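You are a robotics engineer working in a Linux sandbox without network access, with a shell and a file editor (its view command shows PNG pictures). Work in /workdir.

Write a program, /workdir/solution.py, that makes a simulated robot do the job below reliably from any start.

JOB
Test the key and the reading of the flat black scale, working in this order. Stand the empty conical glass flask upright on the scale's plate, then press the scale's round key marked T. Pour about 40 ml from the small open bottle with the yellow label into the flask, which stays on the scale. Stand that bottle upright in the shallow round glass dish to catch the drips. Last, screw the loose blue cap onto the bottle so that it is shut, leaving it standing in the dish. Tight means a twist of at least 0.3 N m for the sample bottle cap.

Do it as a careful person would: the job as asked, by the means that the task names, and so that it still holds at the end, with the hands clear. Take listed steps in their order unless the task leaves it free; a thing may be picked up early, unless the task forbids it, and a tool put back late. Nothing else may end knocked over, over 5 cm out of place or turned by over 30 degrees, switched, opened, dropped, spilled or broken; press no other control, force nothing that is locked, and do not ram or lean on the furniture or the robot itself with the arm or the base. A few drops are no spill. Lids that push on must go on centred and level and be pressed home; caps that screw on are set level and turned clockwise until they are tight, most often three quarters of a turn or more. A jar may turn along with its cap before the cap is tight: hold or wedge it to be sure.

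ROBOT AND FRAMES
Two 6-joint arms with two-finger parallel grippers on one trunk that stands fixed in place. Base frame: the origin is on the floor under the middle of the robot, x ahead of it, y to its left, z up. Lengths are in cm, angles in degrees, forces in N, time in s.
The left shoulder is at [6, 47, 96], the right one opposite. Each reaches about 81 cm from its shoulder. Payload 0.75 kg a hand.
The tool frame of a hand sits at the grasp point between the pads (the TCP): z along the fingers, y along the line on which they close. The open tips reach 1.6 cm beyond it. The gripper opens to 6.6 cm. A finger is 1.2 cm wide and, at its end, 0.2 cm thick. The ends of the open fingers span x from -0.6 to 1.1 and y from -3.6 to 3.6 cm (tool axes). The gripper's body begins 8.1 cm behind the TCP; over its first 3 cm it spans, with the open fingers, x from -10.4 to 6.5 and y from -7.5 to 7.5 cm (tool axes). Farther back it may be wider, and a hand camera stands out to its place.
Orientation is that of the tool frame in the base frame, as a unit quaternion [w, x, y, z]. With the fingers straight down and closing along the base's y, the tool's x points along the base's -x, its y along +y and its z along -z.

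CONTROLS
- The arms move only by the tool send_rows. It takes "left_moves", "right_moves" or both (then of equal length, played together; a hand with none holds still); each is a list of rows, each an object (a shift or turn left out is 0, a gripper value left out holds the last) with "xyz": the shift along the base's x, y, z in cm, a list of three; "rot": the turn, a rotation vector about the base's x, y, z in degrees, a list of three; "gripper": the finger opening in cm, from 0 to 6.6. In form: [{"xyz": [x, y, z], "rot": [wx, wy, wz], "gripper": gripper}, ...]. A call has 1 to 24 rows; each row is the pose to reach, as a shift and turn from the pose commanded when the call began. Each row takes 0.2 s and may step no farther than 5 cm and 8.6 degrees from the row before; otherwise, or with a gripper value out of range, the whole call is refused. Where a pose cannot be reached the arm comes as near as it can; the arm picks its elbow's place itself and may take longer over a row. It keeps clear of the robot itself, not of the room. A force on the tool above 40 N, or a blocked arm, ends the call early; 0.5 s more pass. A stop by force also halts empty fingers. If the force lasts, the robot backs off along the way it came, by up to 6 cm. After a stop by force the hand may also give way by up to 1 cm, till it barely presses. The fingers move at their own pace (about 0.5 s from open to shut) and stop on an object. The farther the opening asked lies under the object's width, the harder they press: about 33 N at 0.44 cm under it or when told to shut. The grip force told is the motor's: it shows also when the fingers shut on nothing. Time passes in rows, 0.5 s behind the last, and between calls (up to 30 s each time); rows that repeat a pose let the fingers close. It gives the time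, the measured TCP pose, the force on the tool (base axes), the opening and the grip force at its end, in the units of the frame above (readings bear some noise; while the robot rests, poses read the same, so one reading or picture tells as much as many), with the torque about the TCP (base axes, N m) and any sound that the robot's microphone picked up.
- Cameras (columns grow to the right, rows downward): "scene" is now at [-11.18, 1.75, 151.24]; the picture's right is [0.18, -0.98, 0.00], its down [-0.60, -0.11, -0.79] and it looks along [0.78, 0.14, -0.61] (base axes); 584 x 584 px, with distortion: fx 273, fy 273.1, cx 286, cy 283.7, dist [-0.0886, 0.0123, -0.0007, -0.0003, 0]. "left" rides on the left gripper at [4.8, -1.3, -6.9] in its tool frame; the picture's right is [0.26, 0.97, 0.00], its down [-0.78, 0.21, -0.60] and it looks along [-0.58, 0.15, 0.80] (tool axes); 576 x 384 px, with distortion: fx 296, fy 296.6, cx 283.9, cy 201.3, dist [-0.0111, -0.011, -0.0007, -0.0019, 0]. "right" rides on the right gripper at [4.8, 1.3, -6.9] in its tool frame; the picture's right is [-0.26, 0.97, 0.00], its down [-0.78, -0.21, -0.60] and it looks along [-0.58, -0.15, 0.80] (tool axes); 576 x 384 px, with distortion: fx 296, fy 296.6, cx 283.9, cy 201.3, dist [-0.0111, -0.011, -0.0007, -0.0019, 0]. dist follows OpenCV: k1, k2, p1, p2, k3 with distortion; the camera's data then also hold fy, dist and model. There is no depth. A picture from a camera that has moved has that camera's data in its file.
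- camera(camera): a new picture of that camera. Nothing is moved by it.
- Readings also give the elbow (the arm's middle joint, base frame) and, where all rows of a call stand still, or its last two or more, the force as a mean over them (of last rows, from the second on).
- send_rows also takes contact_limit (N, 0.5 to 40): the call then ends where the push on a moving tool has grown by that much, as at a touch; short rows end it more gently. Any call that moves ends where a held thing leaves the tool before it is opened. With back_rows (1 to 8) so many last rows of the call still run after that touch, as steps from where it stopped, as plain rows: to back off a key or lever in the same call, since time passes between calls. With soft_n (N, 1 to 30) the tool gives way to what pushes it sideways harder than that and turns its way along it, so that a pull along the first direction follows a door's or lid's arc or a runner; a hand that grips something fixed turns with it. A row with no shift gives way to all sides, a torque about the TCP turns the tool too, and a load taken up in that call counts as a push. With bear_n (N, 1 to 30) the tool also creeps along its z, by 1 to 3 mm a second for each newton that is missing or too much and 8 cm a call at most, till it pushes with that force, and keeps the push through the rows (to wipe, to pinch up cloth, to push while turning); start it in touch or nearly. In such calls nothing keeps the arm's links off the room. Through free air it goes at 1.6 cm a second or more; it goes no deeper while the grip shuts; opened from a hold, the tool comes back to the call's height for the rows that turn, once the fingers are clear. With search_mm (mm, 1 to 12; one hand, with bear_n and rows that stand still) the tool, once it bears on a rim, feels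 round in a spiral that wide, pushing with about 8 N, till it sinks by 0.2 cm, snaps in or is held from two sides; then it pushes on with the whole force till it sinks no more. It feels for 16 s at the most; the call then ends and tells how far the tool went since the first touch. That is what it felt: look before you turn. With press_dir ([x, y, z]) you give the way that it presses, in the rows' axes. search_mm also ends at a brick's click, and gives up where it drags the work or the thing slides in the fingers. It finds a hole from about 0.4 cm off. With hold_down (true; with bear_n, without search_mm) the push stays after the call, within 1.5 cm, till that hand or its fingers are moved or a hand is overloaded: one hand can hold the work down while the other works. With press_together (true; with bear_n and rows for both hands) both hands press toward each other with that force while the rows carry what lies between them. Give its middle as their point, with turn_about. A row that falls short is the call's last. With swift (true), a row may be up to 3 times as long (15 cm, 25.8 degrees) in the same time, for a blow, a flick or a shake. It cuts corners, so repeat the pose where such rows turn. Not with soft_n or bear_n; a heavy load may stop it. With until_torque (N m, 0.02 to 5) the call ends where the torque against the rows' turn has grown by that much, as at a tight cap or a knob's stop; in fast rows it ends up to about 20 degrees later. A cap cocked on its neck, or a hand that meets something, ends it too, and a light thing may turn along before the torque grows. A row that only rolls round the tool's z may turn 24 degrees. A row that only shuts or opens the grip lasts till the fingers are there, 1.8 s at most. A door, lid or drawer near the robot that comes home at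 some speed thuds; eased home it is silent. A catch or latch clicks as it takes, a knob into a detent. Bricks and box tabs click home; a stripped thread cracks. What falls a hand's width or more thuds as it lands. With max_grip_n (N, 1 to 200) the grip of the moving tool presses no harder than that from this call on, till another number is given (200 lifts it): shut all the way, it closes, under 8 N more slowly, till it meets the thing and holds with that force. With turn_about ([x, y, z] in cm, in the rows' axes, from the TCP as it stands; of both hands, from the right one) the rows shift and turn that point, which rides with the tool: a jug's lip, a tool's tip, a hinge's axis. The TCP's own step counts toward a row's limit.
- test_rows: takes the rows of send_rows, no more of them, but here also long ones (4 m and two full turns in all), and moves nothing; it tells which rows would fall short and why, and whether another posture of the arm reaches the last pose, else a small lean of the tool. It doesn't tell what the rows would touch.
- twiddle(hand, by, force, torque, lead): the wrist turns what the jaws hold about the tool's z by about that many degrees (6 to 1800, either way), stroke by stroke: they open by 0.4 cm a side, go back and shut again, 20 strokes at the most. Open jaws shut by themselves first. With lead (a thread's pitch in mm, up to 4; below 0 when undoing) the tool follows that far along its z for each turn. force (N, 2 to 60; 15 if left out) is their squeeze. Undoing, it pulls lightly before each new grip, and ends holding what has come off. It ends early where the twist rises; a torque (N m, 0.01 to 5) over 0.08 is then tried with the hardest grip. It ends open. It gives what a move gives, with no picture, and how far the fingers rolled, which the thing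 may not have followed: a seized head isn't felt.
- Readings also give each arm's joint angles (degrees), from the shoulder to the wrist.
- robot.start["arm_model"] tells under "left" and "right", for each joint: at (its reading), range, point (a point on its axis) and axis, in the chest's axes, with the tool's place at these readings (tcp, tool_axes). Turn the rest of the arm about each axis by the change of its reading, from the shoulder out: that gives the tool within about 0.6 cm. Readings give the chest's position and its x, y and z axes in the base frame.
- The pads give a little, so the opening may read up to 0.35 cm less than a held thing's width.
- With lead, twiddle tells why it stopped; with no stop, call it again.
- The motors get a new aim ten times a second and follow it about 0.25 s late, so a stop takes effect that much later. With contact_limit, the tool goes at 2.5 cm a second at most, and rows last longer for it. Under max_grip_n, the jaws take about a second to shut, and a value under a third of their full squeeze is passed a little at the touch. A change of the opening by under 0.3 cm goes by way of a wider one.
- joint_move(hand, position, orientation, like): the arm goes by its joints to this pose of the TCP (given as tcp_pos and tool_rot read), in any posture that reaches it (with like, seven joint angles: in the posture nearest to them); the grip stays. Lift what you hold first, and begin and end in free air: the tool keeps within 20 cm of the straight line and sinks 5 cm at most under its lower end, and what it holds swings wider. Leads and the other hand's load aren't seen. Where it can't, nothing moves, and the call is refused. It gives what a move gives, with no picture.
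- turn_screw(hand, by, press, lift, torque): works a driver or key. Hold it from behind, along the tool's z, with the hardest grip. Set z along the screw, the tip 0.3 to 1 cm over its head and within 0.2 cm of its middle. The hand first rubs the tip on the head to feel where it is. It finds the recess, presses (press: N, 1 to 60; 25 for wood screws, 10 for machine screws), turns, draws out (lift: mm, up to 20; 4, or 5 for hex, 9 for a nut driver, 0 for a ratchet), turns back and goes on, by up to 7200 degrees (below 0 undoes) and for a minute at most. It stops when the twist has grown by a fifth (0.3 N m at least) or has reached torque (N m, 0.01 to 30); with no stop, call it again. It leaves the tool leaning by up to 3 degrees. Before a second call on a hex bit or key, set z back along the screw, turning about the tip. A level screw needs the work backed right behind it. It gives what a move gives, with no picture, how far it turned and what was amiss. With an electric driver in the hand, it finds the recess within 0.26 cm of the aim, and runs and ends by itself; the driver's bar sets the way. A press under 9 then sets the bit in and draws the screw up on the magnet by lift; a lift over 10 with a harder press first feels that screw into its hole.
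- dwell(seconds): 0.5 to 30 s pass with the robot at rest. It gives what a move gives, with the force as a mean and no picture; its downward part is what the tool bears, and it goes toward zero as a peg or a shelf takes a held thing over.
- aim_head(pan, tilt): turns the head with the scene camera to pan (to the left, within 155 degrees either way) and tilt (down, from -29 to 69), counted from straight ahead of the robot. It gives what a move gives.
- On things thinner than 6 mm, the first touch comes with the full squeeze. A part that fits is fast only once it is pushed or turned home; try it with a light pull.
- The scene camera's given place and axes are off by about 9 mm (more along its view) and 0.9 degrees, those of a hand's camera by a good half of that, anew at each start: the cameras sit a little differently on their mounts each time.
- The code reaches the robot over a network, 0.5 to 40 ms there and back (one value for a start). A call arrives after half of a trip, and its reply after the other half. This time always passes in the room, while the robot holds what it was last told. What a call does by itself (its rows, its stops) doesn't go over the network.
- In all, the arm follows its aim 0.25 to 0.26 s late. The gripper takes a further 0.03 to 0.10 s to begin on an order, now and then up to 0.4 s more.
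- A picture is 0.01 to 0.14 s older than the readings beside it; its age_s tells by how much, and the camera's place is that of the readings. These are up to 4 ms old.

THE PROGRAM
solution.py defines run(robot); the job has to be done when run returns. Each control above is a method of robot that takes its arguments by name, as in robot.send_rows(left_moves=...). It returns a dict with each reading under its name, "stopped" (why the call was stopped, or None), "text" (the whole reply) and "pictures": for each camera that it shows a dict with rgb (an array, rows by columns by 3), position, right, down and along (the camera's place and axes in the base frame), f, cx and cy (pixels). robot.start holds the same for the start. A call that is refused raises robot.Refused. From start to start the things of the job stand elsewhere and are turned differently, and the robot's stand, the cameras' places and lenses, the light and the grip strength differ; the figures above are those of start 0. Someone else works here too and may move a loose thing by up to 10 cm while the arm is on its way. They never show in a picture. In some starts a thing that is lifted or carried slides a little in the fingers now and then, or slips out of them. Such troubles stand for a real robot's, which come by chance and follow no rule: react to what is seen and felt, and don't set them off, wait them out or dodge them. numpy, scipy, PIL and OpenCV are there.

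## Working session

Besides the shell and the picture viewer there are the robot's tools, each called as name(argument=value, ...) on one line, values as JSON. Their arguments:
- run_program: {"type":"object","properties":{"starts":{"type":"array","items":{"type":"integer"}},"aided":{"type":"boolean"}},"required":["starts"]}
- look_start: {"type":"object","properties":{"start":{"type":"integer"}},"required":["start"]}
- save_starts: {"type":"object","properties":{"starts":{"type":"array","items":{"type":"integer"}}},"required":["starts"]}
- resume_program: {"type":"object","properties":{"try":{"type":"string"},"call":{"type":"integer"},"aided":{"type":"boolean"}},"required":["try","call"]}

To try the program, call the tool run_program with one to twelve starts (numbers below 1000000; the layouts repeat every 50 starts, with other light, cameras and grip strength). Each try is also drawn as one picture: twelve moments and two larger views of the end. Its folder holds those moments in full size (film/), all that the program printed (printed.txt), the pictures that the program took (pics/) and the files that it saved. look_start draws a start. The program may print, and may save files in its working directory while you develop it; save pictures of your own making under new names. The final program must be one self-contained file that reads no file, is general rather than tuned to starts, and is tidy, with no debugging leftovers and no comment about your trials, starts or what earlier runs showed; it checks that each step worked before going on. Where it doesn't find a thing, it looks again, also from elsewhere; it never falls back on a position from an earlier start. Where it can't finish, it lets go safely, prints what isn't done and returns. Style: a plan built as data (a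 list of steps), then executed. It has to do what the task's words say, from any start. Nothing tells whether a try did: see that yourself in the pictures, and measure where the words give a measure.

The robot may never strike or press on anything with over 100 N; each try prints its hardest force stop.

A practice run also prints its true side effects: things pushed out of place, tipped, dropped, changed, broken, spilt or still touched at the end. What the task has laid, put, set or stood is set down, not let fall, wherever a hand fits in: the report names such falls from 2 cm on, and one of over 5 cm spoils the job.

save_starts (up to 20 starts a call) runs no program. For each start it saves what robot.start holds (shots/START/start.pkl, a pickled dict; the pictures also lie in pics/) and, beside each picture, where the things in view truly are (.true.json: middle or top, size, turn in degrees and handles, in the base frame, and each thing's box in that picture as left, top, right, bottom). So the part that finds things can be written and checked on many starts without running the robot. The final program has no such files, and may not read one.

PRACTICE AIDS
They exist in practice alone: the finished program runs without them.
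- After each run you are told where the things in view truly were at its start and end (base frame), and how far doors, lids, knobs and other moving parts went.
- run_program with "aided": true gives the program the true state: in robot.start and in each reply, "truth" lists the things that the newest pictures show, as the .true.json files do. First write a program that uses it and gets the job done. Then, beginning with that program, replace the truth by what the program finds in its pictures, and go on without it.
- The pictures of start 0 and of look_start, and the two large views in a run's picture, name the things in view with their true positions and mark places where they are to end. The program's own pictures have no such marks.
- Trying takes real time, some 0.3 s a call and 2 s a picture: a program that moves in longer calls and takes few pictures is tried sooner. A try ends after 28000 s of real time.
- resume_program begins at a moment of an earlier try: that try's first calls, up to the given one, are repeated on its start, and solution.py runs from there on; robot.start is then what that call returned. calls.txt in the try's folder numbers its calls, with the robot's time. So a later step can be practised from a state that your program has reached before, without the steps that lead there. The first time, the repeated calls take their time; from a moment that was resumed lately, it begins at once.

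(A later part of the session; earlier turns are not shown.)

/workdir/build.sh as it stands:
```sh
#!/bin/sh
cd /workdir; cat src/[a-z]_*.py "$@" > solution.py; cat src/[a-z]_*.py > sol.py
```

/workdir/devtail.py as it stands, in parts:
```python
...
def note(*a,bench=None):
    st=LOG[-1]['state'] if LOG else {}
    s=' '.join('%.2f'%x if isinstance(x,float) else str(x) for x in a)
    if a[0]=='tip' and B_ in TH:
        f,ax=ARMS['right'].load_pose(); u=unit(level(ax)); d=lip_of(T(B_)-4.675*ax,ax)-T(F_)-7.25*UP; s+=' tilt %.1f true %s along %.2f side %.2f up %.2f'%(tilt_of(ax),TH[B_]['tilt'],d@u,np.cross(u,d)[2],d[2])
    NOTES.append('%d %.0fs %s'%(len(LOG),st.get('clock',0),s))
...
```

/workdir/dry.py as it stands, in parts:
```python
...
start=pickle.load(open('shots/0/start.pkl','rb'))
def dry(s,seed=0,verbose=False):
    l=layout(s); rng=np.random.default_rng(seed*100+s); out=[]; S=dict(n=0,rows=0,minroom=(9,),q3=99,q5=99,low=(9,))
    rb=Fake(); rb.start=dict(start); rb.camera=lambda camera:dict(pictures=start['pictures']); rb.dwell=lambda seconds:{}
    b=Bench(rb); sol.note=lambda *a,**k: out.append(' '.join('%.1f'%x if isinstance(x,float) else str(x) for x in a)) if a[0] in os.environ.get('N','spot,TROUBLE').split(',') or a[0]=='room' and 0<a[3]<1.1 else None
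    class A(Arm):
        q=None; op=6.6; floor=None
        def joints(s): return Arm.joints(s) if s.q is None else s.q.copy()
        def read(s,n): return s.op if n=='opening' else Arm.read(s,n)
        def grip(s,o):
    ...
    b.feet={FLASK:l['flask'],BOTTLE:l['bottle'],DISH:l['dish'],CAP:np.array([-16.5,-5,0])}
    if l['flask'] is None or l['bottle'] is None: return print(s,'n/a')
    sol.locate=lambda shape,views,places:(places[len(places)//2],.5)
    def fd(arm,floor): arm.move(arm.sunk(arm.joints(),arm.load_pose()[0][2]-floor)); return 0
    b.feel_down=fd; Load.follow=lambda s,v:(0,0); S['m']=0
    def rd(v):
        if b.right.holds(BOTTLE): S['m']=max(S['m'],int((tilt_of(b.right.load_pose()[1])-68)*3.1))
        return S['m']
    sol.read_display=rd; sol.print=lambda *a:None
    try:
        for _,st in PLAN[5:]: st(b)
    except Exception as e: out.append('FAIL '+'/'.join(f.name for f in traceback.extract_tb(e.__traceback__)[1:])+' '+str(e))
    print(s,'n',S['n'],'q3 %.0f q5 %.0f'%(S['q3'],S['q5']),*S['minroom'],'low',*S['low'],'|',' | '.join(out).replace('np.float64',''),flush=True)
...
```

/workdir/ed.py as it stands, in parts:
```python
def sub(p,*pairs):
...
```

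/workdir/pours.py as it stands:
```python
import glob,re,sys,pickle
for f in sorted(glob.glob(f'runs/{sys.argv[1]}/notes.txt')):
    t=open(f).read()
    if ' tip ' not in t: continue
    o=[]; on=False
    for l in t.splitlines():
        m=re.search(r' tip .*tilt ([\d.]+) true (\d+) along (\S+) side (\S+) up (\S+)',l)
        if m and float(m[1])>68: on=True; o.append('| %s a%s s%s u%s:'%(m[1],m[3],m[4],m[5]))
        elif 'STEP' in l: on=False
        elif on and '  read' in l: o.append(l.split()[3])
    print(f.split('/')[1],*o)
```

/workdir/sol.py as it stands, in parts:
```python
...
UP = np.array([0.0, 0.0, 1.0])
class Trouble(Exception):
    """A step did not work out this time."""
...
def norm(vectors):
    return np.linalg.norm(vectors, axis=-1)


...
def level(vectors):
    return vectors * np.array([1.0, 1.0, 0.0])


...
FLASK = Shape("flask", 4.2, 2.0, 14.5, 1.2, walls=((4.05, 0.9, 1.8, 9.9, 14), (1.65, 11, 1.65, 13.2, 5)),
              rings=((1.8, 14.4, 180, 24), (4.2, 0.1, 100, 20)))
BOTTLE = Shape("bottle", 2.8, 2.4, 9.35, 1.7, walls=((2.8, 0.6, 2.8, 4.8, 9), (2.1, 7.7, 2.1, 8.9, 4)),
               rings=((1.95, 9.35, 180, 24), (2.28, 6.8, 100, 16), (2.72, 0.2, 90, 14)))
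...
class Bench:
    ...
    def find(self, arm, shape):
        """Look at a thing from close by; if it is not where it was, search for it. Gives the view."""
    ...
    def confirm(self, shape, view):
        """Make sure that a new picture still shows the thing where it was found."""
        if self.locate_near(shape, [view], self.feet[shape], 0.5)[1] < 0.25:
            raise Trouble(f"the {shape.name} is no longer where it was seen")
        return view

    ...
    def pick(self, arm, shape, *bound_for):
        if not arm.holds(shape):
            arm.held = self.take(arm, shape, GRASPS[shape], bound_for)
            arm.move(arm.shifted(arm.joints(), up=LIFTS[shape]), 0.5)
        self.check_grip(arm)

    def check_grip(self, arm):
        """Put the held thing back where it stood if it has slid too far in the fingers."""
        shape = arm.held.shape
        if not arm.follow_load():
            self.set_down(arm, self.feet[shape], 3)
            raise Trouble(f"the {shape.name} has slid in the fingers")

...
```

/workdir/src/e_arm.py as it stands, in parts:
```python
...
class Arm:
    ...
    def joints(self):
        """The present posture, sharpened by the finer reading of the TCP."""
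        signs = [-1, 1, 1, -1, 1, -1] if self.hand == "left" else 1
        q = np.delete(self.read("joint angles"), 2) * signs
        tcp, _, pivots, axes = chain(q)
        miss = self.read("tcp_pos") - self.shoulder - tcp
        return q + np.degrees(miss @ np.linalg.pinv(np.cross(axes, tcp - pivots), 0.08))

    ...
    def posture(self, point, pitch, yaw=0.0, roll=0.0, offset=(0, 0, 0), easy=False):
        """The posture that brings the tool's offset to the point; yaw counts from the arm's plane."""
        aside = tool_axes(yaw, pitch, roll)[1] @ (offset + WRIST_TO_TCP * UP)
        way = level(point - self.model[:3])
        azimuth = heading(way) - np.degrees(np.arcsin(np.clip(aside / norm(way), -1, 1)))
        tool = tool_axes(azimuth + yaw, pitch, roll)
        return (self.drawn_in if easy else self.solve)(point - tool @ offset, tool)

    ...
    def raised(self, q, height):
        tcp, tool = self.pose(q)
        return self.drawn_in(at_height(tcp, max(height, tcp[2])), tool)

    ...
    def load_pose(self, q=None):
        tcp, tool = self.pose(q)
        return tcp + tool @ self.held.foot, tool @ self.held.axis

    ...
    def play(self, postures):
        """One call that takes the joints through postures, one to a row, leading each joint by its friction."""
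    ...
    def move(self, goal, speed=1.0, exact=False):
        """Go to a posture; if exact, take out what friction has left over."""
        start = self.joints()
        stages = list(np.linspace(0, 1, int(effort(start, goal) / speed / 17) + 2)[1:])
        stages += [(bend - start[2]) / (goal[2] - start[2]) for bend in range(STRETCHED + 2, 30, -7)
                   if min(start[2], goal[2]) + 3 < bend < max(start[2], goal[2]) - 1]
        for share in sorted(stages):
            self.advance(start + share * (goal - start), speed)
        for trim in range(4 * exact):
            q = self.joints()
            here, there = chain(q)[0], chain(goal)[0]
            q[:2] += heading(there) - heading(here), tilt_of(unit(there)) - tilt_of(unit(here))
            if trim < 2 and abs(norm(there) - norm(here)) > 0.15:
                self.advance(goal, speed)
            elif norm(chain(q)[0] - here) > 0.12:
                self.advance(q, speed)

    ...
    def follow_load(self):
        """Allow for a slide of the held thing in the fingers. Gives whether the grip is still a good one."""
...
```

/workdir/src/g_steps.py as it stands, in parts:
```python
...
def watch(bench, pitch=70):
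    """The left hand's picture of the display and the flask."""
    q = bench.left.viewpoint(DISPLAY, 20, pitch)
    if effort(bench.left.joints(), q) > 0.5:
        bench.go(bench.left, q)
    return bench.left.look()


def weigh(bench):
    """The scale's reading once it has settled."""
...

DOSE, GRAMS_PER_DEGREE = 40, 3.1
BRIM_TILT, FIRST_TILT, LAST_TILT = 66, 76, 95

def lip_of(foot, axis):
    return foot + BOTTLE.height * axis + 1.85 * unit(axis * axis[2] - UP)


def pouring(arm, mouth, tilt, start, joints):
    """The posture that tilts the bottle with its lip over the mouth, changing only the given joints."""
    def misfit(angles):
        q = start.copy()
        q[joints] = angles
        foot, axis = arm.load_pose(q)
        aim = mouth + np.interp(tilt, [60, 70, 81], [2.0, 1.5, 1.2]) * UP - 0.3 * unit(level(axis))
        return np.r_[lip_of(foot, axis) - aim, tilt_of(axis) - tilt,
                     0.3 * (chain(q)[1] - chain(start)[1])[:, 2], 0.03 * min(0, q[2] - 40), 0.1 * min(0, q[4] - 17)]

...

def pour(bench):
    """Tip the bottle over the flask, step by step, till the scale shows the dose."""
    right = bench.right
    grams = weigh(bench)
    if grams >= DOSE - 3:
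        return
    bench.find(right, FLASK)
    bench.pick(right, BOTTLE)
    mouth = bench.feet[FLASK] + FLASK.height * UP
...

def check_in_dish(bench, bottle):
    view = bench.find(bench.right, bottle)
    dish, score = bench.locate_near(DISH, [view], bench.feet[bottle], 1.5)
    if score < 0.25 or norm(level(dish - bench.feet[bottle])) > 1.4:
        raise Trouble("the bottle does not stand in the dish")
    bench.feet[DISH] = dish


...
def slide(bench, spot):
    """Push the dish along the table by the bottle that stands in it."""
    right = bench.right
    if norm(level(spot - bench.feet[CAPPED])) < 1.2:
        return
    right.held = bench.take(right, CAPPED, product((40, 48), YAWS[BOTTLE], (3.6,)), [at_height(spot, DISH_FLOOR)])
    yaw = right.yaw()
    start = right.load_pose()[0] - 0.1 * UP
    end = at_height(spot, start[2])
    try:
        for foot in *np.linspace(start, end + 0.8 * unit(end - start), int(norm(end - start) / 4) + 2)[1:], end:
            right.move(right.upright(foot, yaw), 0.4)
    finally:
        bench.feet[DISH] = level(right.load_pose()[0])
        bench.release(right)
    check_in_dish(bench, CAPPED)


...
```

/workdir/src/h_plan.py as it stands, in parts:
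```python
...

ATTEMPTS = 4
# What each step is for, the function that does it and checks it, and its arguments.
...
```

View /workdir/v/m.png

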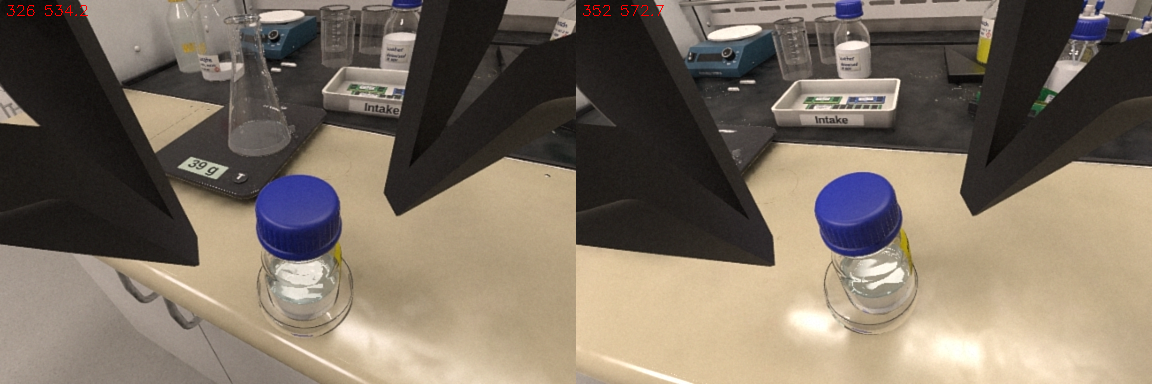

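```bash
cd /workdir && python - <<'E'
from ed import sub
sub('src/e_arm.py',
('if min(start[2], goal[2]) + 3 < bend','if min(start[2], goal[2]) + 2 < bend'))
sub('src/g_steps.py',
(('DOSE, GRAMS','def lip_of'),'''DOSE, DASH, GRAMS_PER_DEGREE = 40, 20, 3.2
REST_TILT, DRY_TILT, LAST_TILT = 64, 74, 98  # between dashes, of a dash that gives nothing yet, of the last one


'''),
('''[60, 70, 81], [2.0, 1.5, 1.2]) * UP - 0.3 *''','''[60, 70, 81], [2.0, 1.5, 1.2]) * UP - 0.2 *'''),
(('def pour(bench)','def check_in_dish'),'''def dash(arm, mouth, tilt):
    """Tip the bottle briskly and take it back at once: a slow trickle would run down its neck."""
    rest = arm.joints()
    peak = pouring(arm, mouth, tilt, rest, [3, 4, 5])
    arm.play(np.r_[np.linspace(rest, peak, min(round((tilt - REST_TILT) / 2), 16) + 1)[1:],
                   np.linspace(peak, rest, 5)[1:]])


def pour(bench):
    """Pour dash by dash till the scale shows the dose."""
    right = bench.right
    grams = weigh(bench)
    if grams >= DOSE - 3:
        return
    bench.find(right, FLASK)
    bench.pick(right, BOTTLE)
    mouth = bench.feet[FLASK] + FLASK.height * UP
    right.move(right.raised(right.joints(), 18), 0.6)
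    bench.check_grip(right)
    aside = pouring(right, mouth, DRY_TILT, right.posture(mouth, 14, -22, -80, easy=True), list(range(6)))
    aside += [-3.5, 0, 0, 0, 0, 23]
    right.move(aside, 0.6, exact=True)
    bench.check_grip(right)
    bench.confirm(FLASK, watch(bench))
    tilt = DRY_TILT + grams / GRAMS_PER_DEGREE
    try:
        while grams < DOSE - 3 and tilt < LAST_TILT and poise(right, mouth):
            tilt += min(DOSE - grams, DASH) / GRAMS_PER_DEGREE
            note("tip", tilt, right.joints())
            dash(right, mouth, tilt)
            grams = weigh(bench)
    finally:
        right.move(aside, 0.6)
    print(f"The scale shows {grams} g.")
    if grams < DOSE - 3:
        raise Trouble("the flask has got too little")


'''),
('def dash(','''def poise(arm, mouth):
    """Bring the bottle's lip over the mouth, just short of pouring. Gives whether the grip is still good."""
    for _ in range(3):
        midway = pouring(arm, mouth, DRY_TILT + 4, arm.joints(), [0, 3, 4, 5])
        goal = pouring(arm, mouth, REST_TILT, midway, [3, 4, 5])
        aim = lip_of(*arm.load_pose(goal))
        arm.move(goal, 0.3)
        if not arm.follow_load():
            return False
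        if norm(level(lip_of(*arm.load_pose()) - aim)) < 0.2:
            break
    return True


def dash('''),
('start = right.load_pose()[0] - 0.1 * UP','start = right.load_pose()[0] - 0.6 * UP'),
('"""Push the dish along the table by the bottle that stands in it."""','"""Push the dish along the table by the bottle, which is kept lightly pressed to its floor."""'))
E
sed -i 's/if m and float(m\[1\])>68: on=True; o.append(.*/if m: on=True; o.append("| %s a%s s%s u%s:"%(l.split()[3],m[3],m[4],m[5]))/' pours.py
python - <<'E'
from ed import sub
sub('/workdir/dry.py',("    sol.read_display=rd;","    sol.read_display=lambda v:S['m']; sol.dash=lambda a,m,t:(_dash(a,m,t),S.update(m=int((t-74)*3.2)),[out.append('lip %s'%(lip_of(*a.load_pose(q))-m).round(1)) for q in np.linspace(a.joints(),pouring(a,m,t,a.joints(),[3,4,5]),3) if t>82 and 'lip' in os.environ.get('N','')]);"),("def dry(","_dash=sol.dash\ndef dry("))
E
./build.sh devtail.py; N=lip python dry.py 0:40:3,37 3 | sort -n | sed 's/[01].[0-9] tighten turn_cap \[[^]]*\] low 0.8 tighten//; s/| room right \[ *90\.[^|]*0.9$//' | cut -c1-200
```

```text
0 n 143 q3 53 q5 17  | lip [ 0.2 -0.1  1.8] | lip [ 0.2 -0.1  1.5] | lip [ 0.2 -0.1  1.2]
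3 n 146 q3 54 q5 17  | lip [ 0.2 -0.1  1.8] | lip [ 0.2 -0.   1.5] | lip [ 0.2 -0.1  1.2]
6 n 146 q3 55 q5 17  | lip [ 0.2 -0.1  1.8] | lip [ 0.2 -0.   1.5] | lip [ 0.3 -0.   1.2]
9 n 169 q3 59 q5 17  | lip [ 0.2 -0.1  1.8] | lip [ 0.2 -0.1  1.5] | lip [ 0.2 -0.1  1.2]
12 n 173 q3 52 q5 17  | lip [ 0.2 -0.1  1.8] | lip [ 0.2 -0.1  1.5] | lip [ 0.2 -0.1  1.2]
15 n 184 q3 54 q5 17  | lip [ 0.2 -0.1  1.8] | lip [ 0.2 -0.1  1.5] | lip [ 0.2 -0.1  1.2]
18 n 146 q3 63 q5 17 0.9 lay_cap pick [ 69.  17.  80. -10.  72.  41.] low 0.8 tighten | lip [ 0.2 -0.1  1.8] | lip [ 0.1 -0.   1.5] | lip [ 0.2 -0.1  1.2]
21 n 162 q3 57 q5 16  | lip [ 0.2 -0.1  1.8] | lip [ 0.2 -0.1  1.5] | lip [ 0.2 -0.1  1.2]
24 n 172 q3 58 q5 17  | lip [ 0.2 -0.1  1.8] | lip [ 0.1 -0.   1.5] | lip [ 0.2 -0.1  1.2]
27 n 175 q3 55 q5 17  | lip [ 0.2 -0.1  1.8] | lip [ 0.1 -0.   1.5] | lip [ 0.2 -0.1  1.2]
30 n 181 q3 55 q5 16  | lip [ 0.2 -0.1  1.8] | lip [ 0.2 -0.   1.5] | lip [0.3 0.  1.2]
33 n 148 q3 53 q5 17  | lip [ 0.2 -0.1  1.8] | lip [ 0.2 -0.   1.5] | lip [ 0.2 -0.1  1.2]
36 n 148 q3 53 q5 17  | lip [ 0.2 -0.1  1.8] | lip [ 0.1 -0.1  1.5] | lip [ 0.2 -0.1  1.2]
37 n 199 q3 38 q5 18  | lip [ 0.  -0.2  1.8] | lip [ 0.1 -0.1  1.5] | lip [ 0.2 -0.1  1.2]
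39 n 180 q3 47 q5 17  | lip [ 0.2 -0.1  1.8] | lip [ 0.1 -0.   1.5] | lip [ 0.2 -0.1  1.2]
```

```bash
cd /workdir && sed -i 's/^ATTEMPTS = 4/ATTEMPTS = 6/' src/h_plan.py && ./build.sh devtail.py
```

```text
(no output)
```

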